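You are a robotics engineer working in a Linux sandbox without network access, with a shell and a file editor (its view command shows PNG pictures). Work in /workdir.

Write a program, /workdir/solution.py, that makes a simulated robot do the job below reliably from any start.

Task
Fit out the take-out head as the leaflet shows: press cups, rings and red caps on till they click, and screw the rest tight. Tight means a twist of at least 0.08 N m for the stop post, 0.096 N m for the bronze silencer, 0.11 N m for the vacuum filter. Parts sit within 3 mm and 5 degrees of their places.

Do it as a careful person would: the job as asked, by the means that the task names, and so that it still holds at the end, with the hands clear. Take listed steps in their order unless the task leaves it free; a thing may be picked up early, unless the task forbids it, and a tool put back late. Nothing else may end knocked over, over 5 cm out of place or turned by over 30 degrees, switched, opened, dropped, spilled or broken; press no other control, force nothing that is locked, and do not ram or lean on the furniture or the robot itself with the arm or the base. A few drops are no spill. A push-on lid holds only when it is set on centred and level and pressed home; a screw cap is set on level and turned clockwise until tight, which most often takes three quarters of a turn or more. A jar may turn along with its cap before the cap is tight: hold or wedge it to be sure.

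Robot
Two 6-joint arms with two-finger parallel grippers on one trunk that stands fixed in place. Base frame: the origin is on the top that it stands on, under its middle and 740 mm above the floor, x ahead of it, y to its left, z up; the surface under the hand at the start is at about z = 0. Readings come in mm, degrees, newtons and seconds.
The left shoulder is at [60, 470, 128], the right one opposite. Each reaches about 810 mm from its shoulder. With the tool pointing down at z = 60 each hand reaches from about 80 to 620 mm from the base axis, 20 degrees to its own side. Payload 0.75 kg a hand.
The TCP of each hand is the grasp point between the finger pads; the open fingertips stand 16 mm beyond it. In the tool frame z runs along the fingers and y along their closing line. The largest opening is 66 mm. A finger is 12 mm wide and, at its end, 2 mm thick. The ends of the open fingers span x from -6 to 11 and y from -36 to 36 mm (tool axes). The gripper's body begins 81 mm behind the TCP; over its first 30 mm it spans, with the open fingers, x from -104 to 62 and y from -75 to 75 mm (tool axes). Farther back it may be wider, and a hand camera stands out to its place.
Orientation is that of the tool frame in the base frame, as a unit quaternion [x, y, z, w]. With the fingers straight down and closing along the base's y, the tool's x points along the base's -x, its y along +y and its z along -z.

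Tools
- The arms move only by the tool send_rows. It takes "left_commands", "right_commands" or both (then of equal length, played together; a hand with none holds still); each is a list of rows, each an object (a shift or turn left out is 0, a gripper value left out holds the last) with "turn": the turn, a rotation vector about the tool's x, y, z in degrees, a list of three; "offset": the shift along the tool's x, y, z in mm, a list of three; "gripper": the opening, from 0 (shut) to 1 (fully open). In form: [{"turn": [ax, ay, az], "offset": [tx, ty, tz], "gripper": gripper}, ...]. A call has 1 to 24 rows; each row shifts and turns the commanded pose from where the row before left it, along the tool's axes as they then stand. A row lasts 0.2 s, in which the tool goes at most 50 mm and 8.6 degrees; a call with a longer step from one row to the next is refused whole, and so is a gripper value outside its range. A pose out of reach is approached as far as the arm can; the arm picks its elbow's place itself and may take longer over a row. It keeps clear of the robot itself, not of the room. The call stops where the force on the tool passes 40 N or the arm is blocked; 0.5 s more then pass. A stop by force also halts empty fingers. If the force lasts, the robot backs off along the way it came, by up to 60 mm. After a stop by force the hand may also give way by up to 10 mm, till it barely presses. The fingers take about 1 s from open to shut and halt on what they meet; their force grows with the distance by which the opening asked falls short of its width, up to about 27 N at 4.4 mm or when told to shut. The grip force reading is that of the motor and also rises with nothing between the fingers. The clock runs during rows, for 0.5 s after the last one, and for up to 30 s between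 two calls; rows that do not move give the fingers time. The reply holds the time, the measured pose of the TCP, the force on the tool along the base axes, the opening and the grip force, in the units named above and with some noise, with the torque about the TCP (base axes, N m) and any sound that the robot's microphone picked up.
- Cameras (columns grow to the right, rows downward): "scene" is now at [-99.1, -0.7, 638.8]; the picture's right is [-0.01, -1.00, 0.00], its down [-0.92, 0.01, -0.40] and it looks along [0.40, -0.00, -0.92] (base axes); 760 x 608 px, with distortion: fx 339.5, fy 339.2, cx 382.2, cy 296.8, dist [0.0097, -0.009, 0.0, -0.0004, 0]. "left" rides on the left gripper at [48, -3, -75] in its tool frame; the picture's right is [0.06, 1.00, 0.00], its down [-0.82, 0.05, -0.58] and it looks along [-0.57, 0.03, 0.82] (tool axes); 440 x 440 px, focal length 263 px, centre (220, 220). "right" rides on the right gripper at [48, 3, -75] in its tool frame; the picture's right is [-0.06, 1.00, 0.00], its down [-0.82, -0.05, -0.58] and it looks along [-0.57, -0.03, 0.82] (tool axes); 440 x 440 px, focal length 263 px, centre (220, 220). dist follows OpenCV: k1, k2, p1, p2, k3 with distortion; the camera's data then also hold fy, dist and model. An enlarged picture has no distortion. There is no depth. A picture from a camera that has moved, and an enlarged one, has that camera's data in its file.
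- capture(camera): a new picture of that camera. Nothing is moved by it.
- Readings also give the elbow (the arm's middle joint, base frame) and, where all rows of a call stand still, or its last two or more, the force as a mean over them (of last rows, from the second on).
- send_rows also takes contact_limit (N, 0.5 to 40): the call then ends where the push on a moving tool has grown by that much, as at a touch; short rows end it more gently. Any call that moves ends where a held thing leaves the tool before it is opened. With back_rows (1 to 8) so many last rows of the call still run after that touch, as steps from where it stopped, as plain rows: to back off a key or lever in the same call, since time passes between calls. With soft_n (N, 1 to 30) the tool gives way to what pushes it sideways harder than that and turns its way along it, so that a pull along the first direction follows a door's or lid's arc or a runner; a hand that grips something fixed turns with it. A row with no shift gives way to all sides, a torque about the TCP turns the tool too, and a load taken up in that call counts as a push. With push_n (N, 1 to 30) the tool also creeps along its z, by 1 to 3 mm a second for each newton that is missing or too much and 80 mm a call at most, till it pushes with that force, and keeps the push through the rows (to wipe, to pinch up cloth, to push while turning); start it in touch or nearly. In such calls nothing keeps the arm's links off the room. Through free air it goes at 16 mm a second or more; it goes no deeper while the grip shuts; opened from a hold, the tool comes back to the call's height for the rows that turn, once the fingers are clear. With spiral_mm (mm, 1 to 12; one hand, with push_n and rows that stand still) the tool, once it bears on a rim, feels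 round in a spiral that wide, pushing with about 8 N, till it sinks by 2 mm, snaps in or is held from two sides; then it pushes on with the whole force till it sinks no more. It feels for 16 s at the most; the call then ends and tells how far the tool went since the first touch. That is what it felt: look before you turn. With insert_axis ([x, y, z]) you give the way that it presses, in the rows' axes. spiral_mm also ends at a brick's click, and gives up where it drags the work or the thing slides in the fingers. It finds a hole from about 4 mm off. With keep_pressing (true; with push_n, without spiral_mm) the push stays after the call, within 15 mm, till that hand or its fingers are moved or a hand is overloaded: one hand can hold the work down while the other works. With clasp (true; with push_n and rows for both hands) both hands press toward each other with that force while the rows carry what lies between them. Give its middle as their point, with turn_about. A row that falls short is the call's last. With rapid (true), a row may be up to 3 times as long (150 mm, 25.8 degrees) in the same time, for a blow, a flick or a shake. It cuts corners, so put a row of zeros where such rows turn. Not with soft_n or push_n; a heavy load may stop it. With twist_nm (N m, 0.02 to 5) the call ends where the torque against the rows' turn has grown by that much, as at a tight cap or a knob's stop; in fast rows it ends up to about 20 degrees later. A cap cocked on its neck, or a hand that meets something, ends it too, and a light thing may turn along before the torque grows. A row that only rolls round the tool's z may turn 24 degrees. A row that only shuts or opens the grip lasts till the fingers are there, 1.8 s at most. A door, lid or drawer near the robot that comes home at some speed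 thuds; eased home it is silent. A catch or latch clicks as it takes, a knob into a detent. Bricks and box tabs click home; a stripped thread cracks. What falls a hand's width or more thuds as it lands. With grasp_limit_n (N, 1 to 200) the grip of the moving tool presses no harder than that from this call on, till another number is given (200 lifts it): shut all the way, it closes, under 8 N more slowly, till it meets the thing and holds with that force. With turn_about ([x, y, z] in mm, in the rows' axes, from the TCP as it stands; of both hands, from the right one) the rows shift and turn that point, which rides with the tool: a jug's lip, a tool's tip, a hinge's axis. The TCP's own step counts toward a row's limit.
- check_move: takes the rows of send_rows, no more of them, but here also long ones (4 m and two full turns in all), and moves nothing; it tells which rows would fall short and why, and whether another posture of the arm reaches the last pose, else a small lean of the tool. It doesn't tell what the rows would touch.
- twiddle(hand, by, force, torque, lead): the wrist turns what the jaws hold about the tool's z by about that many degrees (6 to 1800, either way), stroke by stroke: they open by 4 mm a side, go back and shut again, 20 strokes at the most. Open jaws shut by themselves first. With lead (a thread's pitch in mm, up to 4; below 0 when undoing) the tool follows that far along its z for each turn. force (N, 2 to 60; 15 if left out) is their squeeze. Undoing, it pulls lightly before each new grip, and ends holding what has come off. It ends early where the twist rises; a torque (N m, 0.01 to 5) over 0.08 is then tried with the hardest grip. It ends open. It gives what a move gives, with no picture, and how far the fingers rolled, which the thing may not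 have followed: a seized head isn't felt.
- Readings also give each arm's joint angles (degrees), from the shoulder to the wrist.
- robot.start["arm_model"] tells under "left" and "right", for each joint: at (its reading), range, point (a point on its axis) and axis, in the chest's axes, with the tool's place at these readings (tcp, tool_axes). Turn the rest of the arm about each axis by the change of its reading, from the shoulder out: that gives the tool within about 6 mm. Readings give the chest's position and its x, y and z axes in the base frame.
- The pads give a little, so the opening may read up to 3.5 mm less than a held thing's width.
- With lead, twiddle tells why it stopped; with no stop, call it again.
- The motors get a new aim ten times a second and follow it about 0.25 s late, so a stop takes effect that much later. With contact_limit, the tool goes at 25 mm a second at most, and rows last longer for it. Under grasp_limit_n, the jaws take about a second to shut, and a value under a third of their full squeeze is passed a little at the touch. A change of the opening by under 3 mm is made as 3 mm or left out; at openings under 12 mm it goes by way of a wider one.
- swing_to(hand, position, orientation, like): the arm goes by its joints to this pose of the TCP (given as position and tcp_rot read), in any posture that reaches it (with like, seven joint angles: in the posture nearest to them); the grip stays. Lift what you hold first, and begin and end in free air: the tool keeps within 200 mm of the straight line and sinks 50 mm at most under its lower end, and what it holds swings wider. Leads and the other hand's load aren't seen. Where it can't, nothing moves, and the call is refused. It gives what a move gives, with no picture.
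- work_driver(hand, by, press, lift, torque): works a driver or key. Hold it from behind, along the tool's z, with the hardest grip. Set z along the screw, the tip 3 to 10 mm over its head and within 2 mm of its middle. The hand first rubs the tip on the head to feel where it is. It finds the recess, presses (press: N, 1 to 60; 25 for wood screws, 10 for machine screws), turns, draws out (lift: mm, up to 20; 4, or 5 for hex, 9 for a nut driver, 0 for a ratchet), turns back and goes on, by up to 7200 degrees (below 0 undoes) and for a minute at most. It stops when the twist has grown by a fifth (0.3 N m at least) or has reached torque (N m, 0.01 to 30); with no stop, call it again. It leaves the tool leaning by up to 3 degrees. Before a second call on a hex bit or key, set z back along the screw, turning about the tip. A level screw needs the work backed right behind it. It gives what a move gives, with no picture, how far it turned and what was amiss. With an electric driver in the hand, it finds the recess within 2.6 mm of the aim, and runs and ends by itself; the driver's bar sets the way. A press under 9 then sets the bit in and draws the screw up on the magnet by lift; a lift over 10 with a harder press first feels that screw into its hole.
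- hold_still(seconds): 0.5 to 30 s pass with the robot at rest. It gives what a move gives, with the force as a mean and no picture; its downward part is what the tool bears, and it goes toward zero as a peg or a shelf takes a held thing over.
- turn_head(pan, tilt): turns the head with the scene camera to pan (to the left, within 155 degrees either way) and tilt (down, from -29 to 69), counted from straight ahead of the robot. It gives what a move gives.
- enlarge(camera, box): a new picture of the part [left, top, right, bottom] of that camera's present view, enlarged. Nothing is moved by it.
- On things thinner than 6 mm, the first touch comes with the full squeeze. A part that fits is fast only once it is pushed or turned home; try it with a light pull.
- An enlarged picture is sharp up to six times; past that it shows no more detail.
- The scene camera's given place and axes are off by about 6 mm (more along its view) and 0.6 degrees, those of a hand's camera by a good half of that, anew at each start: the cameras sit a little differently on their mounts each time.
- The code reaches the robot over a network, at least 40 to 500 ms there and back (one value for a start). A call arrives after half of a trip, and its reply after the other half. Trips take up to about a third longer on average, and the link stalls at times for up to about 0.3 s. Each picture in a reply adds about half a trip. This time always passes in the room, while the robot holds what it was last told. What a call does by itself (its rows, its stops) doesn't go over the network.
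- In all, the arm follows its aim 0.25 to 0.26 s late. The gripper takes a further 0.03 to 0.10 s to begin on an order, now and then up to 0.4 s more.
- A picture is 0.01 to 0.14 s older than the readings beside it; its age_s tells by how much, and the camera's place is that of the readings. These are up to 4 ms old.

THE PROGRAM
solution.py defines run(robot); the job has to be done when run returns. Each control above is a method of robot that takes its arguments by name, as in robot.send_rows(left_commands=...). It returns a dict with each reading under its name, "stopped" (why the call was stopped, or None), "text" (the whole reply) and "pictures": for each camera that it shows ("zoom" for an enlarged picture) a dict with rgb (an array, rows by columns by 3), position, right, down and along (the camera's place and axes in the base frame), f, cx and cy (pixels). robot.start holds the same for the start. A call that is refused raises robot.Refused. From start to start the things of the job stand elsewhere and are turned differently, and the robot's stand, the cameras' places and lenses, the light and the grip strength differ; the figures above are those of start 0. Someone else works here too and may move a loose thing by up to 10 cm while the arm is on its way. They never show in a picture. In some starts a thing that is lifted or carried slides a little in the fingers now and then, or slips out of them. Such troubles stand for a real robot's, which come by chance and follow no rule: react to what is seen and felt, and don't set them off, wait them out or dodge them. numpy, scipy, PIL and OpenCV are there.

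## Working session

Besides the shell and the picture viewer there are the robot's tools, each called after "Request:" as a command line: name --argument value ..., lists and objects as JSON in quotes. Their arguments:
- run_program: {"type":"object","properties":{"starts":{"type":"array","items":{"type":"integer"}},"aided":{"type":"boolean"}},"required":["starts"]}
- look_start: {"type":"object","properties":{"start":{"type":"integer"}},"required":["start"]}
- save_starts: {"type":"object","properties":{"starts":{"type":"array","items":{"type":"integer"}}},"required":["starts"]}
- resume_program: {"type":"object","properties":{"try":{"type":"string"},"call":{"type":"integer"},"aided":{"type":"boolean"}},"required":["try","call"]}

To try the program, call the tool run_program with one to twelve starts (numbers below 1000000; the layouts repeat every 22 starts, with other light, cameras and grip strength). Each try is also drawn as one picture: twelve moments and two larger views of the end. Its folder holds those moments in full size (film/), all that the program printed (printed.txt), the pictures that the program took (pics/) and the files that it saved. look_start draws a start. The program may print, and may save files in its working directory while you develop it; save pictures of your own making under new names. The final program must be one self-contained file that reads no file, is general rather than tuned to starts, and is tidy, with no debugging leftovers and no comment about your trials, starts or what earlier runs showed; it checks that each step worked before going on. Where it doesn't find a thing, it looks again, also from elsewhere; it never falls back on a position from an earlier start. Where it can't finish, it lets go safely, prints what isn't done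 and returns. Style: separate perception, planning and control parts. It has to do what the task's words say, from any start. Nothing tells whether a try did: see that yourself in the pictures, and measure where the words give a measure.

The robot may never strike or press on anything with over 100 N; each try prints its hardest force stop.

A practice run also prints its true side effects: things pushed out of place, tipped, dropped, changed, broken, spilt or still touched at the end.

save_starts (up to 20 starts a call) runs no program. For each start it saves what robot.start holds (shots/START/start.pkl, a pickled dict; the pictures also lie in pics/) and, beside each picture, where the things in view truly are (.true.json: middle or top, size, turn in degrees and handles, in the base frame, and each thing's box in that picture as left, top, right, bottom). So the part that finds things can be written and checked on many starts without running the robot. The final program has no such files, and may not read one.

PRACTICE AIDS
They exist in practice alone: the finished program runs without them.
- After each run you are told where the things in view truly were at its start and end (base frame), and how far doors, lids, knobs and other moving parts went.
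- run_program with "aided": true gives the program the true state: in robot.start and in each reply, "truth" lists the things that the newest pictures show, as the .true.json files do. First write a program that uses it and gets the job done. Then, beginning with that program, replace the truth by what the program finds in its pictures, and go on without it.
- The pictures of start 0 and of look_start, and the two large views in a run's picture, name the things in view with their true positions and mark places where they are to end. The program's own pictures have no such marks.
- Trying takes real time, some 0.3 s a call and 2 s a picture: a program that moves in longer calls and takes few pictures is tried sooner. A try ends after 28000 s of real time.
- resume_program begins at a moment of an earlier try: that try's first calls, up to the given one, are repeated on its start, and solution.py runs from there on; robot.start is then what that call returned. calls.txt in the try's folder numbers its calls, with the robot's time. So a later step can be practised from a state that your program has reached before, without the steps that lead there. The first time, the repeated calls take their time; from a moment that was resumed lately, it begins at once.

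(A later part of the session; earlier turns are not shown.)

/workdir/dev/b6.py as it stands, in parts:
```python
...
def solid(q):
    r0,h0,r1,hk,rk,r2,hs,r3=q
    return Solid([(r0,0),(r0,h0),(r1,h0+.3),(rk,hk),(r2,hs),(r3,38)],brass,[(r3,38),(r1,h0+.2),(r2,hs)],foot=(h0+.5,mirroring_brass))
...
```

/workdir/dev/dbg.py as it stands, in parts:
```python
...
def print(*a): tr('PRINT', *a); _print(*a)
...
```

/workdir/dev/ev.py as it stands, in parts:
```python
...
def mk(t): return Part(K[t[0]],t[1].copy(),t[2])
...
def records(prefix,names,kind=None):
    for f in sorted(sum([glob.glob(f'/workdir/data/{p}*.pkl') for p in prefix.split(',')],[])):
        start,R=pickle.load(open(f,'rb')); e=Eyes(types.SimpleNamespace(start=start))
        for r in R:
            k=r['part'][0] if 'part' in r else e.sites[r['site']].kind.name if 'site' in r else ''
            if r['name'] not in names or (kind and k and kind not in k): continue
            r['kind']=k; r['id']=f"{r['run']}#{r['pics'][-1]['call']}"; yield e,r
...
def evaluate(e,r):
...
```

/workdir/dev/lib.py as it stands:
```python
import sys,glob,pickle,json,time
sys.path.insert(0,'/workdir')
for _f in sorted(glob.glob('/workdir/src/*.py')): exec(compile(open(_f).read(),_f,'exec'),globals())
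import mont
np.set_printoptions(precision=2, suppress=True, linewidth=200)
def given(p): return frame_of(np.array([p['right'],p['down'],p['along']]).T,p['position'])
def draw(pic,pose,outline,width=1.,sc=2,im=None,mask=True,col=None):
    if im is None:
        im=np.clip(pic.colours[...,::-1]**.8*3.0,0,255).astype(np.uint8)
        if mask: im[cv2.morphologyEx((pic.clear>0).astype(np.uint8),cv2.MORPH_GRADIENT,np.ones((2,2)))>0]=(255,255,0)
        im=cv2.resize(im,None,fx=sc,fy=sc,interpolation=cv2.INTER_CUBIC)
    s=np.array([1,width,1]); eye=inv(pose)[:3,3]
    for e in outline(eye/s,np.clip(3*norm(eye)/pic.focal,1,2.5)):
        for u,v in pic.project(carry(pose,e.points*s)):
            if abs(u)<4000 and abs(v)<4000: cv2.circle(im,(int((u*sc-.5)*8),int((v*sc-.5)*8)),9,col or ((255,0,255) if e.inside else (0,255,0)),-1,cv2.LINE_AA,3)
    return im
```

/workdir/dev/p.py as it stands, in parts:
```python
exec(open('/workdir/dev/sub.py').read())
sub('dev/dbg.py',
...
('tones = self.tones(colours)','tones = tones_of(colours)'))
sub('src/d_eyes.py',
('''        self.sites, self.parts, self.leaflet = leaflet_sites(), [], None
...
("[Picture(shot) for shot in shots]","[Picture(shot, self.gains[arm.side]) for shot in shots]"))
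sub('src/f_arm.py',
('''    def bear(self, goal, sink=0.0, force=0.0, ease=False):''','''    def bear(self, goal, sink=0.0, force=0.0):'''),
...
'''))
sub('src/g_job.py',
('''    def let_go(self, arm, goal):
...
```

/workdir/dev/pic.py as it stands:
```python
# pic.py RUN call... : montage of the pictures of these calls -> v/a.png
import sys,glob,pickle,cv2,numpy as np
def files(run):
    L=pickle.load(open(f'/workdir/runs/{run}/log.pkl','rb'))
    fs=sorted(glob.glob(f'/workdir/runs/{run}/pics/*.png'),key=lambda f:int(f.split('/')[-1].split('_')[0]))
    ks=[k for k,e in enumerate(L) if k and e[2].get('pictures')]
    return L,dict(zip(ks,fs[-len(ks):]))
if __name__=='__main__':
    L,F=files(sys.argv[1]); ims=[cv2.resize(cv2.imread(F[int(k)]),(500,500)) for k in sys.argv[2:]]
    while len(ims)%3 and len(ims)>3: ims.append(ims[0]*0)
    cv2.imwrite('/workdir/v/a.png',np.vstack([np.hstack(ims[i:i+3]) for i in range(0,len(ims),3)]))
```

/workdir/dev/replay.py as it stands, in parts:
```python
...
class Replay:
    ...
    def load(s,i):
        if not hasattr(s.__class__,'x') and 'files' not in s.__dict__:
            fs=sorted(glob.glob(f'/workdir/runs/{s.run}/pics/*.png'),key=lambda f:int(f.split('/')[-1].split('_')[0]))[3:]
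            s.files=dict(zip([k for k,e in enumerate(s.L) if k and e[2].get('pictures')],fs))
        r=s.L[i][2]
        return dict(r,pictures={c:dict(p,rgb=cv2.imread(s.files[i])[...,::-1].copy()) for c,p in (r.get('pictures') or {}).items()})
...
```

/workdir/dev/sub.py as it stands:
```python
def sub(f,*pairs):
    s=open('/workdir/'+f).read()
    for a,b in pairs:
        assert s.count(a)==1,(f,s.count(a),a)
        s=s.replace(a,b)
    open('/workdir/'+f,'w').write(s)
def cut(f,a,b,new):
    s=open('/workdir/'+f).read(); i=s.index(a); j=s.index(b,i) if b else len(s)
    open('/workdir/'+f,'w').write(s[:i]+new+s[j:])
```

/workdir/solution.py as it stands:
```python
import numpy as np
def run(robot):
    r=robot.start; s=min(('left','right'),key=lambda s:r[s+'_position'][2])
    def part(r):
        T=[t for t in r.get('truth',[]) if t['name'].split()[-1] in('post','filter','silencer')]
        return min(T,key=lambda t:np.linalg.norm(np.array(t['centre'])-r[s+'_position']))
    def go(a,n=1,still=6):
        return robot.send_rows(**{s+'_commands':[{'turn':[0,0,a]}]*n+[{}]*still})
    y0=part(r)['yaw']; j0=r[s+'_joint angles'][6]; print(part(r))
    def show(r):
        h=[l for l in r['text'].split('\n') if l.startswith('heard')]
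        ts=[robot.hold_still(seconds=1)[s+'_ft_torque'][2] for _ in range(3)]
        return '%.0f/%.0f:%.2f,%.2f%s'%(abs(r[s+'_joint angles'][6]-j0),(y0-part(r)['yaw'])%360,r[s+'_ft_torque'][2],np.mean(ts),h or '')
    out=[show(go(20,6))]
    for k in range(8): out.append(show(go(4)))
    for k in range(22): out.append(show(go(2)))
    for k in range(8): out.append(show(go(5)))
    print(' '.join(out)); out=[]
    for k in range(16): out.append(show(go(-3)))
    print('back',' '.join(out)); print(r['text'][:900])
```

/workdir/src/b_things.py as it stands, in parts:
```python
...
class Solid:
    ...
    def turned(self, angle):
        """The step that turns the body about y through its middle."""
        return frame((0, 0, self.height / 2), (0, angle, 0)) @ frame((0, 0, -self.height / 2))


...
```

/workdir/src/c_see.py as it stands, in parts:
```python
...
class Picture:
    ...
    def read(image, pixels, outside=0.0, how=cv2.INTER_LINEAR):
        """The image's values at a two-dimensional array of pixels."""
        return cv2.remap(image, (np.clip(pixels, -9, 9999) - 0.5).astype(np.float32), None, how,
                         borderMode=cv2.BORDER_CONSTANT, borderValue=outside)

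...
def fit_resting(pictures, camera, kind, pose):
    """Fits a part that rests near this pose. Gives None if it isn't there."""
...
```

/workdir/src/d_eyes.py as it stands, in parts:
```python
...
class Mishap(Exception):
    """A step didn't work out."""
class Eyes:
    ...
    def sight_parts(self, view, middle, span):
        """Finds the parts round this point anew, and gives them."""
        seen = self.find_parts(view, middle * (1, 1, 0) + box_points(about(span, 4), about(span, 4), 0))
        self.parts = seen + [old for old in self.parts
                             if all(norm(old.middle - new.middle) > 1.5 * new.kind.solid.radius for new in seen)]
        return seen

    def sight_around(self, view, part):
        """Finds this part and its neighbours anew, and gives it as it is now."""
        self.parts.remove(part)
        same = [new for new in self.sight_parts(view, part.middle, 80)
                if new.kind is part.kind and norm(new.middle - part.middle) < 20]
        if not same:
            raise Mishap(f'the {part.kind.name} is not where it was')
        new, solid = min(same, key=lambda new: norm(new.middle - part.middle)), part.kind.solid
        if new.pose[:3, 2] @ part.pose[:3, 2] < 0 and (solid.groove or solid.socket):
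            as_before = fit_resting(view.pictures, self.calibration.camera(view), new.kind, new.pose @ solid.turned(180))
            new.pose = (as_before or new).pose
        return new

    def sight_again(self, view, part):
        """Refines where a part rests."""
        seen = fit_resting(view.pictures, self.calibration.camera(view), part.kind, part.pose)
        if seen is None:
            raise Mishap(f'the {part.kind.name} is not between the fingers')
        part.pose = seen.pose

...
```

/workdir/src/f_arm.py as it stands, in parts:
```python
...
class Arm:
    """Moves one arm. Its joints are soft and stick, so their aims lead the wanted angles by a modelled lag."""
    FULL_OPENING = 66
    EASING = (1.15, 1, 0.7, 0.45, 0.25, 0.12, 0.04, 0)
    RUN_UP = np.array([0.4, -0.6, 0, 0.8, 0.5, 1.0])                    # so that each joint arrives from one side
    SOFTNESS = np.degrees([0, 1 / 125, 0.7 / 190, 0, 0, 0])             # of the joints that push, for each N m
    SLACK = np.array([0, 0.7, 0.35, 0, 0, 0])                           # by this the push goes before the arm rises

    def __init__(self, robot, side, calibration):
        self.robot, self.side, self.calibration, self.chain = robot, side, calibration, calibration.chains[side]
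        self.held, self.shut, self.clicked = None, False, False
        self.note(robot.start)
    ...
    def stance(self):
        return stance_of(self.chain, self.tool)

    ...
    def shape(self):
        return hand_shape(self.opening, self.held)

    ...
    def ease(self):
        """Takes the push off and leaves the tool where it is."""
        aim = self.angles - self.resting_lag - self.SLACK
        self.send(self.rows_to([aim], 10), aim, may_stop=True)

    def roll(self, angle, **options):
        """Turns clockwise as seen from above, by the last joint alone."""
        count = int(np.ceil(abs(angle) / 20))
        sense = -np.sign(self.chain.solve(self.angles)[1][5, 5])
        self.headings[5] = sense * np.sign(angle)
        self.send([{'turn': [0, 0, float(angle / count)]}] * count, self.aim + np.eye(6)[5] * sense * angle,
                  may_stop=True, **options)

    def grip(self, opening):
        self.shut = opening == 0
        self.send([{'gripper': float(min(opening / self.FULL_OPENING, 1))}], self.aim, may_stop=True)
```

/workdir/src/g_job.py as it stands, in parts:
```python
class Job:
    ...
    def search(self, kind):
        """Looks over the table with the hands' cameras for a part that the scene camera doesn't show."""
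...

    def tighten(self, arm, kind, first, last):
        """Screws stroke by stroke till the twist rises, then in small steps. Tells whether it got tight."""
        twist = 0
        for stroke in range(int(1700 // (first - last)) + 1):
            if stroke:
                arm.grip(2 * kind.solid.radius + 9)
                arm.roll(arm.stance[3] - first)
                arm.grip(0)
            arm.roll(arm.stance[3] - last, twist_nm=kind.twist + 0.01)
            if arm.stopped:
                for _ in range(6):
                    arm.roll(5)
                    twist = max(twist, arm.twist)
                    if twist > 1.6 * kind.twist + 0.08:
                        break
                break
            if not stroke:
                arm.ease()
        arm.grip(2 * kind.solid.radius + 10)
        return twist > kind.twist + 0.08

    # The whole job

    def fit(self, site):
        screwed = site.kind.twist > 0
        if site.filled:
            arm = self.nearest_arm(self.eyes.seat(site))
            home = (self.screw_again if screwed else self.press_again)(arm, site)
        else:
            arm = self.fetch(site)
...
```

Request:
resume_program --try "023_start5" --call 723 --aided true

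```text
start 5: the program ran to its end; ended at 1483 s after 220 calls; force stops 0; side effects: to stop0 is still touched; picture: runs/029_start5/film.png
truly, at the start (base frame, mm): take-out head plate middle [191.0, -12.0, 25.0], turned -115.0 degrees; suction cup middle [334.0, 361.0, 13.0], turned -120.0 degrees; centring ring middle [115.0, -256.0, 18.0], turned -106.0 degrees; suction cup middle [205.0, 334.0, 13.0], turned -70.0 degrees; centring ring middle [183.0, -259.0, 18.0], turned -93.0 degrees; suction cup middle [252.0, 278.0, 13.0], turned -76.0 degrees; centring ring middle [302.0, -226.0, 18.0], turned -82.0 degrees; suction cup middle [263.0, 185.0, 13.0], turned -108.0 degrees; centring ring middle [149.0, -363.0, 18.0], turned -87.0 degrees; blanking cap middle [138.0, 182.0, 10.0], turned -96.0 degrees; stop post middle [11.0, 231.0, 21.0], turned -99.0 degrees; blanking cap middle [141.0, 218.0, 10.0], turned -123.0 degrees; stop post middle [79.0, 198.0, 21.0], turned -72.0 degrees; bronze silencer middle [48.0, -142.0, 19.0], turned -109.0 degrees; vacuum filter middle [59.0, 248.0, 20.0], turned -75.0 degrees; leaflet middle [436.0, 90.0, 133.0], turned -95.0 degrees
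truly, at the end (base frame, mm): take-out head plate middle [196.0, -12.0, 25.0], turned -114.0 degrees; suction cup middle [212.0, 92.0, 52.0], turned 165.0 degrees; centring ring middle [128.0, -94.0, 50.0], turned -69.0 degrees; suction cup middle [184.0, 30.0, 52.0], turned -102.0 degrees; centring ring middle [212.0, 92.0, 50.0], turned -40.0 degrees; suction cup middle [156.0, -32.0, 52.0], turned -111.0 degrees; centring ring middle [156.0, -32.0, 50.0], turned -30.0 degrees; suction cup middle [128.0, -94.0, 52.0], turned 27.0 degrees; centring ring middle [184.0, 30.0, 50.0], turned -58.0 degrees; blanking cap middle [219.0, -47.0, 42.0], turned -94.0 degrees; stop post middle [280.0, 86.0, 53.0], turned 138.0 degrees; blanking cap middle [238.0, -7.0, 42.0], turned -119.0 degrees; stop post middle [178.0, -140.0, 53.0], turned 8.0 degrees; bronze silencer middle [199.0, -93.0, 51.0], turned 35.0 degrees; vacuum filter middle [257.0, 37.0, 52.0], turned 131.0 degrees; leaflet middle [436.0, 90.0, 133.0], turned -95.0 degrees
{'name': 'stop post', 'centre': [280.0, 86.0, 54.0], 'size': [19.0, 19.0, 42.0], 'yaw': -81.0, 'tilt': 0, 'foot_top_z': [33.0, 75.0]}
120/119:0.07,0.04 124/123:0.11,0.09 128/128:0.00,0.01 132/132:0.00,-0.01 136/135:0.12,0.10 140/139:-0.01,0.01 144/143:0.10,0.10 148/148:0.01,-0.01 152/151:0.08,0.09 154/153:0.01,0.01 156/155:0.07,0.06 158/157:0.09,0.08 160/159:-0.03,0.00 162/161:0.12,0.13 164/163:0.02,0.01 166/165:0.15,0.14 168/166:0.04,0.09 170/168:0.15,0.13 172/170:0.13,0.06 174/172:0.09,0.09 176/173:0.18,0.18 177/175:0.19,0.19 180/177:0.08,0.12 181/179:0.22,0.21 184/181:0.11,0.07 186/183:0.12,0.10 188/184:0.07,0.02 189/186:0.24,0.21 191/186:0.25,0.10 193/186:0.20,0.21 195/186:0.31,0.25 200/186:0.24,0.23 206/186:0.16,0.10 210/186:0.16,0.14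 215/186:0.34,0.20 220/186:0.22,0.24 225/186:0.16,0.19 230/186:0.14,0.16 235/186:0.16,0.12
back 234/184:-0.14,-0.10 230/182:-0.10,-0.10 228/179:-0.12,-0.16 225/176:-0.13,-0.10 221/173:-0.05,-0.05 218/171:-0.14,-0.12 216/168:-0.12,-0.13 213/165:-0.13,-0.12 209/162:-0.06,-0.01 206/159:-0.08,-0.06 203/156:-0.01,-0.01 201/153:-0.07,-0.06 197/150:0.02,0.01 194/147:-0.08,-0.04 191/144:-0.02,-0.01 189/141:-0.09,-0.03
t: 1108.7
left_position: [276.2, 84.5, 63.8]
left_tcp_rot: [0.709, -0.705, -0.002, 0.023]
left_force: [-3.1, 1.5, 0.0]
left_mean force: [-1.46, 1.26, -0.09]
left_ft_torque: [-0.17, -0.13, 0.01]
left_grip_width: 17.4
left_grip_force: 31.0
left_joint angles: [59.5, 21.7, 0.0, 92.2, 2.9, 65.6, 148.7]
left_elbow: [144.0, 326.9, 385.0]
right_position: [291.9, -470.8, 234.1]
right_tcp_rot: [0.007, 1.0, 0.004, -0.007]
right_force: [0.2, 0.1, 0.4]
right_mean force: [-0.38, -0.24, 0.24]
right_ft_torque: [0.01, 0.02, 0.0]
right_grip_width: 29.4
right_grip_force: 0.0
right_joint angles: [-0.7, -23.5, 0.0, 112.2, 0.5, 92.2, 0.1]
right_elbow: [-5.1, -468.9, 426.9]
left joints allow a turn about the tool's z of: [320.0, -20.0]
chest position: [0.1, 0.1, 128.1]
chest axes: [[1.0, 0.0, 0.0], [0.0, 1.0, 0.0], [0.0, 0.0, 1.0]]
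head pan, tilt: [-2.9, 65.3]
```

Request:
resume_program --try "023_start5" --call 600 --aided true

```text
start 5: the program ran to its end; ended at 1265 s after 220 calls; force stops 0; side effects: to filter is still touched; picture: runs/030_start5/film.png
truly, at the start (base frame, mm): take-out head plate middle [191.0, -12.0, 25.0], turned -115.0 degrees; suction cup middle [334.0, 361.0, 13.0], turned -120.0 degrees; centring ring middle [115.0, -256.0, 18.0], turned -106.0 degrees; suction cup middle [205.0, 334.0, 13.0], turned -70.0 degrees; centring ring middle [183.0, -259.0, 18.0], turned -93.0 degrees; suction cup middle [252.0, 278.0, 13.0], turned -76.0 degrees; centring ring middle [302.0, -226.0, 18.0], turned -82.0 degrees; suction cup middle [263.0, 185.0, 13.0], turned -108.0 degrees; centring ring middle [149.0, -363.0, 18.0], turned -87.0 degrees; blanking cap middle [138.0, 182.0, 10.0], turned -96.0 degrees; stop post middle [11.0, 231.0, 21.0], turned -99.0 degrees; blanking cap middle [141.0, 218.0, 10.0], turned -123.0 degrees; stop post middle [79.0, 198.0, 21.0], turned -72.0 degrees; bronze silencer middle [48.0, -142.0, 19.0], turned -109.0 degrees; vacuum filter middle [59.0, 248.0, 20.0], turned -75.0 degrees; leaflet middle [436.0, 90.0, 133.0], turned -95.0 degrees
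truly, at the end (base frame, mm): take-out head plate middle [194.0, -10.0, 25.0], turned -114.0 degrees; suction cup middle [210.0, 94.0, 52.0], turned 165.0 degrees; centring ring middle [126.0, -92.0, 50.0], turned -69.0 degrees; suction cup middle [182.0, 32.0, 52.0], turned -102.0 degrees; centring ring middle [210.0, 94.0, 50.0], turned -40.0 degrees; suction cup middle [154.0, -30.0, 52.0], turned -111.0 degrees; centring ring middle [154.0, -30.0, 50.0], turned -30.0 degrees; suction cup middle [126.0, -92.0, 52.0], turned 27.0 degrees; centring ring middle [182.0, 32.0, 50.0], turned -58.0 degrees; blanking cap middle [217.0, -45.0, 42.0], turned -94.0 degrees; stop post middle [11.0, 231.0, 21.0], turned -99.0 degrees; blanking cap middle [236.0, -5.0, 42.0], turned -119.0 degrees; stop post middle [79.0, 198.0, 21.0], turned -72.0 degrees; bronze silencer middle [197.0, -91.0, 51.0], turned 35.0 degrees; vacuum filter middle [255.0, 39.0, 52.0], turned 175.0 degrees; leaflet middle [436.0, 90.0, 133.0], turned -95.0 degrees
{'name': 'vacuum filter', 'centre': [257.0, 36.0, 53.0], 'size': [30.0, 30.0, 40.0], 'yaw': -48.0, 'tilt': 0, 'foot_top_z': [33.0, 73.0]}
119/120:0.06,0.04 124/124:0.02,0.02 127/128:0.12,0.09 132/132:0.01,0.03 135/136:0.12,0.06 140/140:0.06,0.06 144/144:0.07,0.07 148/148:0.08,0.05 152/152:0.09,0.04 153/154:0.04,0.07 156/156:0.11,0.08 157/157:0.09,0.08 159/159:0.12,0.08 162/162:0.11,0.11 163/163:0.12,0.12 165/165:0.12,0.14 167/167:0.17,0.14 169/169:0.16,0.16 171/171:0.18,0.20 173/173:0.19,0.19 175/175:0.24,0.21 177/177:0.23,0.21 179/178:0.19,0.22 181/180:0.21,0.19 183/182:0.23,0.23 185/184:0.31,0.26 187/184:0.28,0.19 189/184:0.25,0.19 190/184:0.29,0.26 192/184:0.42,0.37 194/184:0.45,0.33 199/184:0.55,0.50 204/184:0.42,0.35 209/184:0.35,0.33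 214/184:0.40,0.33 218/184:0.59,0.49 224/184:0.41,0.35 229/184:0.40,0.33 235/184:0.32,0.28
back 234/183:-0.14,-0.13 231/180:-0.27,-0.21 228/177:-0.19,-0.17 224/174:-0.20,-0.18 221/171:-0.15,-0.15 218/168:-0.15,-0.14 215/164:-0.13,-0.14 212/161:-0.08,-0.09 209/158:-0.09,-0.06 206/155:-0.05,-0.06 203/152:-0.10,-0.06 200/149:0.03,0.03 197/146:-0.10,-0.09 194/143:-0.01,0.03 191/140:-0.06,-0.08 188/137:-0.09,-0.07
t: 891.2
left_position: [253.9, 36.4, 67.1]
left_tcp_rot: [-0.675, 0.737, 0.003, -0.021]
left_force: [-1.1, 0.1, 0.0]
left_mean force: [-0.08, 0.47, -0.01]
left_ft_torque: [0.02, -0.09, -0.01]
left_grip_width: 27.5
left_grip_force: 31.0
left_joint angles: [64.9, 27.5, 0.0, 82.1, 2.5, 70.1, 149.0]
left_elbow: [141.0, 296.9, 367.0]
right_position: [291.5, -471.2, 232.8]
right_tcp_rot: [0.011, 1.0, 0.007, -0.009]
right_force: [0.3, 0.1, 0.4]
right_mean force: [-0.23, -0.22, 0.25]
right_ft_torque: [0.0, 0.02, -0.01]
right_grip_width: 32.3
right_grip_force: 0.0
right_joint angles: [-1.0, -23.4, 0.0, 112.4, 0.8, 92.2, 0.3]
right_elbow: [-5.1, -468.9, 426.9]
left joints allow a turn about the tool's z of: [320.0, -20.0]
chest position: [0.1, 0.1, 128.1]
chest axes: [[1.0, 0.0, 0.0], [0.0, 1.0, 0.0], [0.0, 0.0, 1.0]]
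head pan, tilt: [-2.9, 65.3]
```

Request:
resume_program --try "023_start5" --call 547 --aided true

```text
start 5: the program ran to its end; ended at 1168 s after 220 calls; force stops 0; side effects: to silencer is still touched; picture: runs/031_start5/film.png
truly, at the start (base frame, mm): take-out head plate middle [191.0, -12.0, 25.0], turned -115.0 degrees; suction cup middle [334.0, 361.0, 13.0], turned -120.0 degrees; centring ring middle [115.0, -256.0, 18.0], turned -106.0 degrees; suction cup middle [205.0, 334.0, 13.0], turned -70.0 degrees; centring ring middle [183.0, -259.0, 18.0], turned -93.0 degrees; suction cup middle [252.0, 278.0, 13.0], turned -76.0 degrees; centring ring middle [302.0, -226.0, 18.0], turned -82.0 degrees; suction cup middle [263.0, 185.0, 13.0], turned -108.0 degrees; centring ring middle [149.0, -363.0, 18.0], turned -87.0 degrees; blanking cap middle [138.0, 182.0, 10.0], turned -96.0 degrees; stop post middle [11.0, 231.0, 21.0], turned -99.0 degrees; blanking cap middle [141.0, 218.0, 10.0], turned -123.0 degrees; stop post middle [79.0, 198.0, 21.0], turned -72.0 degrees; bronze silencer middle [48.0, -142.0, 19.0], turned -109.0 degrees; vacuum filter middle [59.0, 248.0, 20.0], turned -75.0 degrees; leaflet middle [436.0, 90.0, 133.0], turned -95.0 degrees
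truly, at the end (base frame, mm): take-out head plate middle [193.0, -13.0, 25.0], turned -115.0 degrees; suction cup middle [211.0, 91.0, 52.0], turned 164.0 degrees; centring ring middle [124.0, -93.0, 50.0], turned -70.0 degrees; suction cup middle [182.0, 30.0, 52.0], turned -102.0 degrees; centring ring middle [211.0, 91.0, 50.0], turned -41.0 degrees; suction cup middle [153.0, -32.0, 52.0], turned -111.0 degrees; centring ring middle [153.0, -32.0, 50.0], turned -31.0 degrees; suction cup middle [124.0, -93.0, 52.0], turned 26.0 degrees; centring ring middle [182.0, 30.0, 50.0], turned -59.0 degrees; stop post middle [11.0, 231.0, 21.0], turned -99.0 degrees; blanking cap middle [235.0, -8.0, 42.0], turned -120.0 degrees; stop post middle [79.0, 198.0, 21.0], turned -72.0 degrees; bronze silencer middle [195.0, -93.0, 51.0], turned 81.0 degrees; vacuum filter middle [59.0, 248.0, 20.0], turned -75.0 degrees; leaflet middle [436.0, 90.0, 133.0], turned -95.0 degrees
{'name': 'bronze silencer', 'centre': [195.0, -94.0, 52.0], 'size': [22.0, 22.0, 38.0], 'yaw': -142.0, 'tilt': 0, 'foot_top_z': [33.0, 71.0]}
119/119:0.06,0.08 124/124:0.08,0.04 128/127:0.05,0.03 132/131:0.04,0.01 136/136:0.05,0.05 140/140:0.04,0.04 144/144:0.03,0.05 148/148:0.08,0.07 152/152:0.07,0.08 154/154:0.03,0.03 156/156:0.05,0.05 158/158:0.06,0.05 160/160:0.05,0.04 162/162:0.09,0.04 164/164:0.10,0.06 166/165:0.15,0.10 168/167:0.14,0.11 170/169:0.15,0.09 171/170:0.15,0.12 173/172:0.22,0.14 175/173:0.15,0.15 177/175:0.19,0.16 179/176:0.20,0.17 181/177:0.16,0.14 183/177:0.21,0.14 185/177:0.11,0.11 187/177:0.16,0.14 189/177:0.22,0.18 191/178:0.21,0.19 193/180:0.18,0.18 195/182:0.15,0.13 200/184:0.24,0.16 205/184:0.22,0.18 210/184:0.11,0.11 215/184:0.20,0.13 220/184:0.20,0.16 225/184:0.25,0.19 230/184:0.27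,0.23 235/184:0.17,0.14
back 234/183:-0.22,-0.17 231/179:-0.22,-0.24 228/177:-0.23,-0.23 225/174:-0.23,-0.22 222/171:-0.20,-0.20 219/168:-0.18,-0.19 215/165:-0.08,-0.05 213/162:-0.11,-0.12 210/159:-0.13,-0.14 206/155:0.00,0.01 203/153:-0.10,-0.08 200/149:-0.09,-0.11 198/147:-0.04,-0.10 194/143:-0.02,-0.00 191/140:-0.09,-0.07 188/137:-0.09,-0.09
t: 793.7
left_position: [288.7, 458.9, 240.6]
left_tcp_rot: [0.008, 0.999, -0.038, 0.017]
left_force: [0.4, -0.1, 0.1]
left_mean force: [1.3, 0.03, 0.01]
left_ft_torque: [-0.03, 0.02, -0.02]
left_grip_width: 25.9
left_grip_force: 0.0
left_joint angles: [-1.0, -25.9, 0.0, 112.9, 4.4, 91.2, -1.8]
left_elbow: [-17.0, 468.9, 424.0]
right_position: [199.5, -97.5, 63.9]
right_tcp_rot: [0.944, 0.329, 0.0, 0.009]
right_force: [1.2, 0.0, 0.4]
right_mean force: [0.26, -0.75, -0.27]
right_ft_torque: [-0.08, 0.12, 0.01]
right_grip_width: 19.5
right_grip_force: 31.0
right_joint angles: [69.8, 14.9, 0.0, 102.7, -0.8, 63.1, -148.3]
right_elbow: [105.9, -343.9, 402.9]
right joints allow a turn about the tool's z of: [320.0, -20.0]
chest position: [0.1, 0.1, 128.1]
chest axes: [[1.0, 0.0, 0.0], [0.0, 1.0, 0.0], [0.0, 0.0, 1.0]]
head pan, tilt: [-2.9, 65.3]
```

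```bash
cd /workdir; cat > dev/e6.py <<'E'
import pickle,sys,glob,numpy as np
for f in sorted(sum([glob.glob(f'runs/{p}*/log.pkl') for p in sys.argv[1:]],[])):
    L=pickle.load(open(f,'rb')); G={'left':[],'right':[]}; tot={}; prev=None
    for i,(n,kw,r) in enumerate(L):
        if n!='send_rows': continue
        s='left' if 'left_commands' in kw else 'right'; c=kw[s+'_commands']
        if list(c[0])==['turn'] and c[0]['turn'][2]>0: G[s].append(r[s+'_grip_force'])
        T=[t for t in r.get('truth',[]) if t['name'].split()[-1] in('post','filter','silencer')]
        if not T: continue
        t=min(T,key=lambda t:np.linalg.norm(np.array(t['centre'])-r[s+'_position']))
        if list(c[0])==['turn'] and c[0]['turn'][2]>0 and prev is not None and t['centre'][2]>45:
            k=(t['name'].split()[-1][:4],t['centre'][1]>0); tot[k]=tot.get(k,0)+(-(t['yaw']-prev)+20)%360-20
        prev=t['yaw']
    print(f.split('/')[1],{s:(min(g),max(g)) for s,g in G.items() if g},' '.join('%s %d'%(k[0],v) for k,v in tot.items()))
E
python3 dev/e6.py 023 027 028
```

```text
023_start1 {'left': (25.3, 26.5), 'right': (25.4, 26.5)} sile 1078 filt 1086 post 1079 post 1084
023_start10 {'left': (28.6, 29.4), 'right': (28.7, 29.4)} sile 1082 filt 1076 post 1078 post 1079
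023_start13 {'left': (32.7, 33.9), 'right': (32.3, 33.6)} sile 1082 filt 1085 post 1082 post 1078
023_start14 {'left': (25.5, 26.5), 'right': (25.6, 26.7)} sile 1080 filt 1078 post 1090 post 1081
023_start16 {'left': (32.4, 33.5), 'right': (32.5, 33.5)} sile 1076 filt 1088 post 1071 post 1081
023_start2 {'left': (24.5, 25.8), 'right': (24.2, 25.9)} sile 1079 filt 1081 post 1081 post 1079
023_start20 {'left': (32.4, 33.3), 'right': (32.7, 33.3)} sile 1074 filt 1077 post 1076 post 1077
023_start3 {'left': (24.5, 25.8), 'right': (24.2, 25.3)} sile 1080 filt 1081 post 1076 post 1084
023_start4 {'left': (30.6, 31.4), 'right': (30.7, 31.7)} sile 1079 filt 1075 post 1081 post 1086
023_start5 {'left': (30.4, 31.4), 'right': (30.5, 31.4)} sile 1080 filt 1079 post 1130 post 1073
023_start8 {} 
023_start9 {'left': (32.6, 33.8), 'right': (32.4, 33.4)} sile 1081 filt 1084 post 1081 post 1080
027_start0 {'left': (26.1, 27.5), 'right': (21.0, 27.5)} sile 1381 filt 1086 post 1079 post 1086
027_start11 {'left': (25.4, 33.3), 'right': (22.9, 33.7)} sile 1089 filt 1081 post 1379 post 1383
027_start12 {'left': (32.5, 33.6), 'right': (32.5, 33.5)} sile 1081 filt 1083 post 1079 post 1387
027_start15 {'left': (26.4, 27.5), 'right': (26.5, 27.5)} sile 1081 filt 1086 post 1075 post 1083
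027_start17 {'left': (32.2, 33.5), 'right': (32.5, 33.4)} filt 1082 post 1078 post 1357
027_start18 {'right': (27.6, 28.3)} sile 1079 post 1080
027_start19 {'left': (29.5, 30.7), 'right': (29.5, 30.3)} sile 1389 filt 1075 post 1079 post 1086
027_start21 {'left': (31.8, 33.0), 'right': (22.1, 32.4)} sile 298 post 1073 post 1082
027_start6 {'left': (23.7, 24.5), 'right': (23.3, 24.6)} sile 1075 filt 1085 post 1077 post 1090
027_start7 {'left': (32.2, 33.9), 'right': (32.4, 33.6)} sile 1082 filt 1082 post 1080 post 1085
028_start110 {'left': (29.7, 30.7), 'right': (29.2, 30.5)} 
028_start112 {'left': (32.5, 33.7), 'right': (32.3, 33.5)} 
028_start116 {'left': (32.3, 33.5), 'right': (32.4, 33.6)} 
028_start117 {'left': (32.4, 33.4), 'right': (32.8, 33.6)} 
028_start118 {'left': (31.1, 32.4), 'right': (31.3, 32.5)} 
028_start121 {'left': (24.4, 25.4), 'right': (24.7, 25.7)} 
028_start122 {'left': (32.5, 33.4), 'right': (32.5, 33.6)} 
028_start125 {'left': (27.8, 28.6), 'right': (27.2, 28.8)} 
028_start127 {'left': (28.3, 29.5), 'right': (28.5, 29.3)} 
028_start128 {'left': (32.3, 33.3), 'right': (32.6, 33.8)} 
028_start129 {'left': (23.2, 24.6), 'right': (23.5, 24.7)} 
028_start131 {'left': (32.6, 33.7), 'right': (32.7, 33.4)} 
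```

```bash
cd /workdir; python3 - <<'E'
exec(open('dev/sub.py').read())
cut('src/g_job.py','    def tighten(','    # The whole job','''    def regrip(self, arm, kind, roll):
        arm.grip(2 * kind.solid.radius + 9)
        arm.roll(arm.stance[3] - roll)
        arm.grip(0)

    def tighten(self, arm, kind, first, last):
        """Screws stroke by stroke till the twist rises, then on in small steps. Tells whether it got tight."""
        for stroke in range(int(1700 // (first - last)) + 1):
            if stroke:
                self.regrip(arm, kind, first)
            arm.roll(arm.stance[3] - last, twist_nm=kind.twist + 0.01)
            if arm.stopped:
                break
            if not stroke:
                arm.ease()
        if arm.stance[3] - last < 40:
            self.regrip(arm, kind, first)
        twists, ample = [], 3.2 * kind.twist
        while len(twists) < 8 and max(twists, default=0) < ample:
            arm.roll(5)
            twists.append(arm.twist)
        arm.grip(2 * kind.solid.radius + 10)
        return max(twists) >= ample or np.mean(twists[-4:]) > kind.twist + Arm.ROLL_FRICTION

''')
sub('src/f_arm.py',("    EASING =","    ROLL_FRICTION = 0.045                                               # N m that the twist reads too high\n    EASING ="))
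E
f(){ grep -B$3 -A22 -m$4 "PRINT Setback: $2" runs/028_start$1/trace.txt | grep -E "PRINT|pick |sight_a|^      $5" | sed 's/ plate \[.*//; s/ drift.*//' | cut -c1-130; echo; }; f 110 "" 8 1 cup; f 127 "" 5 1 cup; f 128 "" 5 1 ring; f 129 "" 5 1 sil;  f 118 "the suction" 5 1 cup; f 118 "the stop" 5 1 post
```

```text
#51 pick cup q1.00 [228.3 176.8  12.6]
   #55 sight_around cup q1.00 [227.1 177.8  13.7] moved [-1.24  1.06  1.12] n=14
PRINT Setback: the suction cup is not between the fingers
      cup q1.00 [359.9 202.2  12.5]
      cup q1.00 [301.6 220.9  12.5]
      cup q1.00 [305.3 151.7  12.6]
      cup q1.00 [127.4 253.5  12.6]
#67 pick cup q1.00 [305.3 151.7  12.6]

#185 pick cup q1.00 [282.3 392.7  12.6]
PRINT Setback: the suction cup is not where it was
      cup q1.00 [288.5 441.9  12.6]
#196 pick cup q1.00 [288.5 441.9  12.6]
   #200 sight_around cup q1.00 [290.1 439.4  13.6] moved [ 1.63 -2.53  0.99] n=11
   #204 sight_again cup q1.00 [289.8 439.8  13.6] sup 1.00 len 92 m 156 w 1.00 step [-0.3   0.37 -0.08  0.01  0.02 -0.  ]

#250 pick ring q1.00 [  53.  -231.2   18.1]
PRINT Setback: the centring ring is not where it was
      ring q1.00 [ 116.5 -334.3   18.3]
      ring q1.00 [ -10.1 -208.4   18.4]
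      ring q0.98 [ 330.7 -194.4   18.1]
#261 pick ring q1.00 [ -10.1 -208.4   18.4]
   #265 sight_around ring q1.00 [ -10.7 -207.4   19.9] moved [-0.6   0.97  1.53] n=9
   #267 sight_again ring q1.00 [ -11.4 -207.9   19.5] sup 1.00 len 133 m 201 w 1.00 step [-0.77 -0.38 -0.34  0.28  0.1   0.  ]
   #269 pick right w 37.7 held [ 1.09  0.   32.7 ] pivot 0

#481 pick silencer q1.00 [  61.7 -187.4   19.7]
PRINT Setback: the bronze silencer is not where it was
      silencer q0.98 [ 115.2 -153.9   19.1]
#493 pick silencer q0.98 [ 115.2 -153.9   19.1]
   #497 sight_around silencer q0.97 [ 114.  -155.7   19.6] moved [-1.23 -1.81  0.51] n=4
   #499 sight_again silencer q0.97 [ 114.6 -156.2   20.4] sup 0.99 len 131 m 207 w 1.00 step [ 0.59 -0.48  0.78  0.03  0.03 -0.  ]
   #501 pick right w 19.7 held [-0.03  0.   27.41] pivot -0

#51 pick cup q1.00 [289.7 263.4  12.4]
PRINT Setback: the suction cup is not where it was
      cup q1.00 [118.8 308.   12.7]
      cup q1.00 [212.3 456.2  12.3]
      cup q1.00 [368.7 299.3  12.3]
      cup q0.98 [346.4 335.   12.3]
#61 pick cup q1.00 [118.8 308.   12.7]

#664 pick post q1.00 [252.   0.  21.]
PRINT Setback: the stop post is not where it was
      post q1.00 [ 27.8 210.5  20.8]
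      post q0.98 [254.4  -0.9  20.6]
#678 pick post q0.98 [254.4  -0.9  20.6]
   #682 sight_around post q0.73 [254.1  -1.2  20. ] moved [-0.38 -0.26 -0.63] n=2
   #686 sight_again post q0.73 [254.4  -1.5  20.3] sup 0.81 len 118 m 181 w 1.00 step [ 0.34 -0.33  0.36 -0.01  0.15  0.  ]
   #689 sight_again post q0.73 [254.5  -1.5  20.4] sup 0.77 len 112 m 174 w 1.00 step [-0.01  0.11  0.11  0.09  0.04 -0.  ]
   #691 pick right w 17.4 held [-0.21  0.   27.7 ] pivot 1
```

```bash
cd /workdir; (for s in 110 112 116 117 118 121; do python3 dev/dump.py 028_start$s 2>&1 | tail -1; done) & (for s in 122 125 127 128 129 131; do python3 dev/dump.py 028_start$s 2>&1 | tail -1; done); wait; grep -E "sight_(around|again|held|fitted)" runs/028_*/trace.txt | python3 -c "
import sys,re
v=[]
for l in sys.stdin:
    m=re.search(r' q([\d.]+)',l) if 'around' in l else re.search(r'sup ([\d.]+)',l)
    if 'fitted' not in l: v.append((float(m.group(1)),l[9:17]+l.split('txt:')[1][:60]))
for x in sorted(v)[:14]: print(x)
"; python3 dev/d8.py 028_start118#686:again 028_start118#689:again; cp v/a.png v/b.png; python3 dev/pic.py 028_start118 $(python3 -c "
import pickle
L=pickle.load(open('runs/028_start118/log.pkl','rb'))
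print(*[i for i,(n,kw,r) in enumerate(L) if n in('capture',) and 664<i<684])"); python3 -c "
import cv2,numpy as np
a=cv2.imread('v/a.png');b=cv2.imread('v/b.png');b=cv2.resize(b,(a.shape[1],b.shape[0]*a.shape[1]//b.shape[1]));cv2.imwrite('v/a.png',np.vstack([a,b]))"
```

```text
028_start110 130 759 759
028_start122 127 832 832
028_start112 124 759 759
028_start125 122 736 736
028_start116 128 745 745
028_start127 125 733 733
028_start128 127 760 760
028_start117 134 881 881
028_start129 126 745 745
028_start118 132 784 784
028_start131 127 735 735
028_start121 129 759 759
(0.73, 'start118   #682 sight_around post q0.73 [254.1  -1.2  20. ] moved [-')
(0.76, 'start117   #778 sight_held True foot [ 0.31  0.01 27.53] pivot 0.1 s')
(0.77, 'start118   #689 sight_again post q0.73 [254.5  -1.5  20.4] sup 0.77 ')
(0.77, 'start122   #194 sight_held True foot [ 2.27 -0.55 22.11] pivot -4.6 ')
(0.8, 'start127   #656 sight_held True foot [-0.37  0.09 27.04] pivot 0.7 s')
(0.8, 'start131   #653 sight_held True foot [ 0.22  0.08 28.22] pivot 0.0 s')
(0.81, 'start118   #686 sight_again post q0.73 [254.4  -1.5  20.3] sup 0.81 ')
(0.81, 'start121   #503 sight_held True foot [-0.04  0.35 23.9 ] pivot 0.4 s')
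(0.82, 'start116   #653 sight_held True foot [ 0.66  0.02 28.22] pivot 0.2 s')
(0.82, 'start116   #707 sight_held True foot [ 1.69  0.09 28.03] pivot -0.0 ')
(0.82, 'start118   #701 sight_held True foot [-0.14  0.15 28.12] pivot 0.4 s')
(0.82, 'start128   #655 sight_around post q0.82 [263.7  -0.8  20. ] moved [-')
(0.82, 'start129   #663 sight_held True foot [ 0.   -0.1  27.37] pivot 0.1 s')
(0.83, 'start110   #550 sight_held True foot [ 0.52  0.13 28.06] pivot 0.2 s')
028_start118#686:again [  0.81 254.45  -1.53  20.32   1.  ]
028_start118#689:again [  0.77 254.46  -1.46  20.44   1.  ]
```

View /workdir/v/a.png

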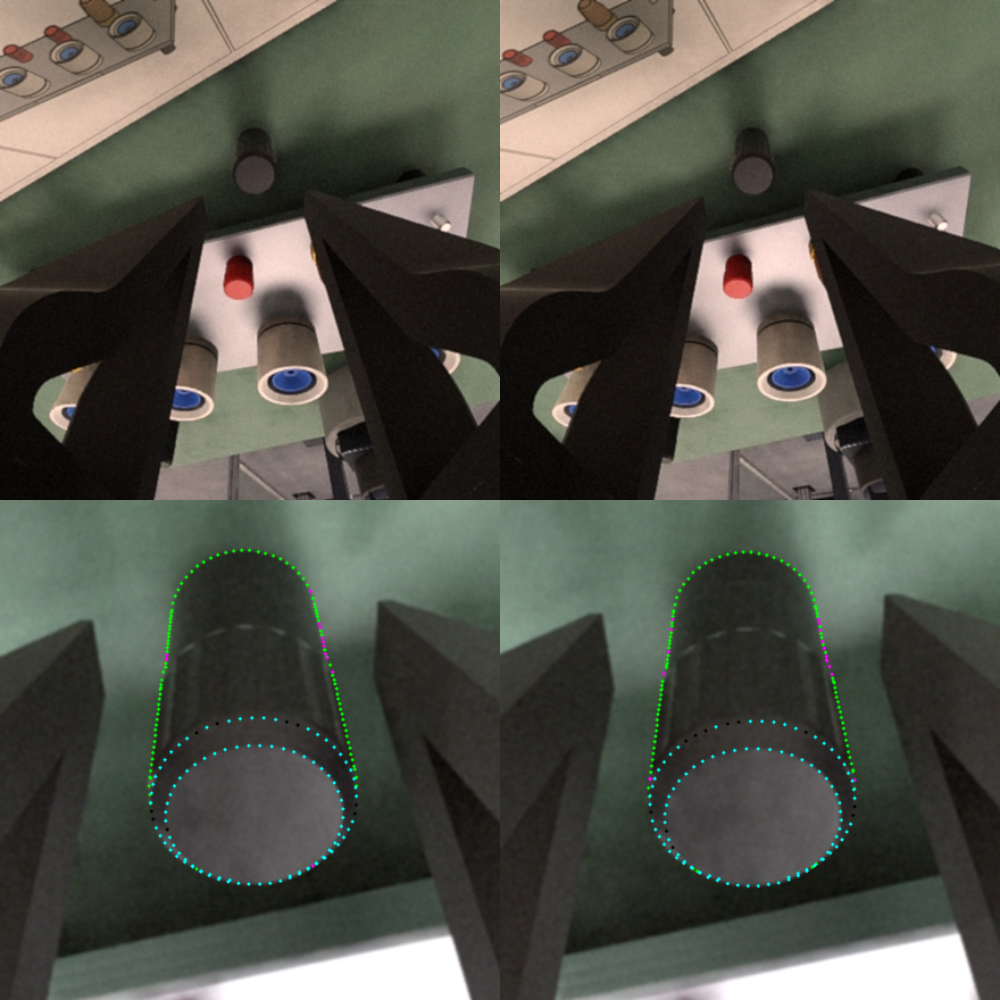

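```bash
cd /workdir; python3 - <<'E'
exec(open('dev/sub.py').read())
cut('src/d_eyes.py','    def sight_around(','    def sight_again(','''    def sight_around(self, view, part):
        """Finds this part and its neighbours anew, and gives it as it is now."""
        kind, camera = part.kind, self.calibration.camera(view)
        self.parts.remove(part)
        same = [new for new in self.sight_parts(view, part.middle, 80) if new.kind is kind and norm(new.middle - part.middle) < 20]
        new = min(same, key=lambda new: norm(new.middle - part.middle), default=None)
        if new is None:
            new = fit_resting(view.pictures, camera, kind, part.pose)
            if new is None:
                raise Mishap(f'the {kind.name} is not where it was')
            self.parts.append(new)
        elif new.pose[:3, 2] @ part.pose[:3, 2] < 0 and (kind.solid.groove or kind.solid.socket):
            end_for_end = fit_resting(view.pictures, camera, kind, new.pose @ kind.solid.turned(180))
            new.pose = (end_for_end or new).pose
        return new

''')
E
cat > dev/e7.py <<'E'
exec(open('/workdir/dev/ev.py').read())
import re
for e,r in records(sys.argv[1],('sight_around',)):
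    T=open(f"/workdir/runs/{r['run']}/trace.txt").read()
    if re.search(r'#%d sight_around'%r['pics'][-1]['call'],T): continue
    p=mk(r['part']); t=r['truth'] and min((t for t in r['truth'] if t['name']==r['kind']),key=lambda t:norm(np.array(t['centre'])-p.middle),default=None)
    print(r['id'],r['kind'],'exp',p.middle,'%.1f'%p.pose[2,2],'->',evaluate(e,r),t and (t['centre'],t['tilt']))
E
python3 dev/e7.py 023,028 & python3 dev/e7.py 027 > /tmp/o; wait; cat /tmp/o
```

```text
023_start9#150 suction cup exp [264.    0.   12.5] 1.0 -> None ([305.0, -53.0, 13.0], 0)
028_start118#55 suction cup exp [289.67 263.43  12.45] 1.0 -> None None
028_start118#672 stop post exp [252.   0.  21.] 1.0 -> [  0.72 254.31  -1.37  19.97   1.  ] None
028_start127#190 suction cup exp [282.29 392.65  12.63] 1.0 -> None None
028_start128#255 centring ring exp [  53.03 -231.21   18.1 ] 1.0 -> None None
028_start129#487 bronze silencer exp [  61.72 -187.35   19.65] 1.0 -> None None
027_start0#1134 stop post exp [240.56  81.17   9.4 ] -0.0 -> [  0.66 241.41  80.25   7.38  -0.03] ([243.0, 77.0, 10.0], 90)
027_start0#1145 stop post exp [241.97  78.92   9.35] -0.0 -> [  0.67 241.08  81.21   8.43  -0.04] ([243.0, 77.0, 10.0], 90)
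027_start11#342 centring ring exp [ 194.08 -227.72   18.19] 1.0 -> None ([243.0, -298.0, 18.0], 0)
027_start15#910 stop post exp [253.56  15.27   8.7 ] 0.0 -> [  0.78 252.38  15.75   8.44   0.01] ([256.0, 16.0, 10.0], 90)
027_start17#970 bronze silencer exp [ 167.64 -154.01   11.77] 0.0 -> None ([164.0, -157.0, 21.0], 41)
027_start17#1041 vacuum filter exp [390.03 110.68  19.92] -1.0 -> [  0.85 388.47 108.64  20.57  -1.  ] ([388.0, 113.0, 20.0], 180)
027_start18#100 suction cup exp [264.    0.   12.5] 1.0 -> None ([267.0, -71.0, 13.0], 0)
027_start18#985 stop post exp [165.94  56.42  41.13] -0.0 -> [  0.69 166.57  55.02  41.31   0.  ] ([166.0, 56.0, 42.0], 90)
027_start19#858 stop post exp [211.58 188.67  52.76] 1.0 -> [  0.97 210.24 188.53  52.64   1.  ] ([213.0, 192.0, 53.0], 0)
027_start21#429 centring ring exp [ 335.87 -275.31   18.11] 1.0 -> None ([305.0, -328.0, 18.0], 0)
027_start21#834 vacuum filter exp [186.8   28.95  46.76] -0.1 -> [  0.99 187.12  29.13  47.24  -0.03] ([190.0, 33.0, 47.0], 91)
027_start21#856 vacuum filter exp [186.62  28.36  46.4 ] -0.0 -> [  0.97 186.78  28.73  45.47  -0.07] ([190.0, 33.0, 47.0], 91)
027_start21#879 vacuum filter exp [186.68  28.5   46.88] -0.0 -> [  0.91 187.13  29.72  45.86  -0.04] ([190.0, 33.0, 47.0], 91)
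027_start21#903 vacuum filter exp [186.83  28.31  46.64] -0.0 -> [  0.91 187.25  29.71  45.85  -0.05] ([190.0, 33.0, 47.0], 91)
027_start21#928 vacuum filter exp [186.37  27.77  46.55] -0.0 -> [  0.95 187.01  29.65  45.77  -0.06] ([190.0, 33.0, 47.0], 91)
027_start21#1277 stop post exp [179.34 127.94   9.21] 0.0 -> [  0.98 179.68 127.39   9.68   0.01] ([181.0, 131.0, 10.0], 90)
027_start21#1290 stop post exp [179.32 127.92   9.24] 0.0 -> [  0.97 180.17 127.55   9.69   0.  ] ([181.0, 131.0, 10.0], 90)
027_start6#999 stop post exp [ 372.   -420.      9.75] 0.0 -> [   0.64  371.09 -422.12   10.42    0.08] ([374.0, -420.0, 9.0], 90)
027_start7#1093 stop post exp [ 336.   -420.      9.75] 0.0 -> [   0.99  335.05 -421.38    8.53    0.01] ([336.0, -425.0, 9.0], 90)
```

```bash
cd /workdir; cat dev/c8.py; ls shots | tr '\n' ' '
```

```text
exec(open('/workdir/dev/lib.py').read())
mode=sys.argv[1]; rng=np.random.default_rng(1)
K={k.name:k for k in KINDS}
for s in map(int,sys.argv[2:]):
    class Rb:
        start=pickle.load(open(f'shots/{s}/start.pkl','rb'))
        @staticmethod
        def check_move(**k): assert len(next(iter(k.values())))<24; return {'text':''}
    T=json.load(open(f'shots/{s}/pics/000_scene.true.json'))['things']; j=Job(Rb); E=j.eyes; t0=time.time()
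    tp=[x for x in T if 'plate' in x['name']][0]; E.calibration.state[30:]=*tp['centre'][:2],tp['yaw']+90
    for tl in [x for x in T if 'leaf' in x['name']]: E.leaflet=frame((*tl['centre'][:2],0),(0,0,tl['yaw']+90))@frame((-97,0,0))
    E.parts=[Part(K[x['name']],frame((*x['centre'][:2],0))) for x in T if x['name'] in K]
    j.make_room_for=lambda a:None
    for a in j.arms: a.angles=a.aim=a.path_through(tools_at(a.chain,stances_through([a.stance,np.r_[250,a.stance[1:]],PARKED])))[-1]
    out=[]
    for site in E.sites:
        seat=E.seat(site)
        if not E.loose(site.kind): continue
        part=min(E.loose(site.kind),key=lambda p:norm(p.middle-seat)); o=site.kind.name.split()[1][:4]+':'
        if mode!='up':
            if rng.random()<.7: E.parts.remove(part); site.filled=True; continue
            part.pose=resting_at(j.arms[0].chain,part.kind,part.pose[:3,3],rng.uniform(-180,180),90 if mode=='ly' else 180).pose
        try:
            for n in range(5):
                arm,w=j.reachable(plan_picks(Room(E,without=part),[a.chain for a in j.arms],part,seat)); arm.held=held_by(w.tool,part); E.parts.remove(part)
                sl=abs(pivot_of(arm.held))>SLIGHT+3
                if mode!='up' or w.lean or w.clearance<6 or abs(w.roll)>100: o+=' %s(%.0f,%.0f c%.0f)'%(arm.side[0],w.roll,w.lean,w.clearance)
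                if not sl and distance_from(arm.chain,seat)<=REACH: break
                tilt=resting_tilt(pivot_of(arm.held)); _,w=j.reachable(plan_deposits(Room(E),E.plate,arm.chain,arm.held,(arm if sl else j.nearest_arm(seat)).chain))
                part=resting_at(arm.chain,part.kind,w.place,w.roll,tilt); E.parts.append(part); o+=' >%s r%.0f t%d c%.0f'%(tuple(w.place.round().astype(int).tolist()),w.roll,tilt,w.clearance)
            else: o+=' LOOP'
            if site.kind.twist: o+=' S%d..%d'%j.stroke_at(arm,site)
            else:
                _,w=j.reachable(plan_seatings(Room(E,without=site),arm.chain,site.kind,lambda r:seating(arm.chain,arm.held,seat,r)))
                if w.clearance<3: o+=' seat c%.0f'%w.clearance
        except Mishap as e: o+=' FAIL'
        site.filled=True
        if len(o)>5: out.append(o)
    print(s,'%.0fs'%(time.time()-t0),' | '.join(out))
0 1 10 11 12 13 14 15 16 17 18 19 2 20 21 22 23 3 4 5 6 7 8 9 
```

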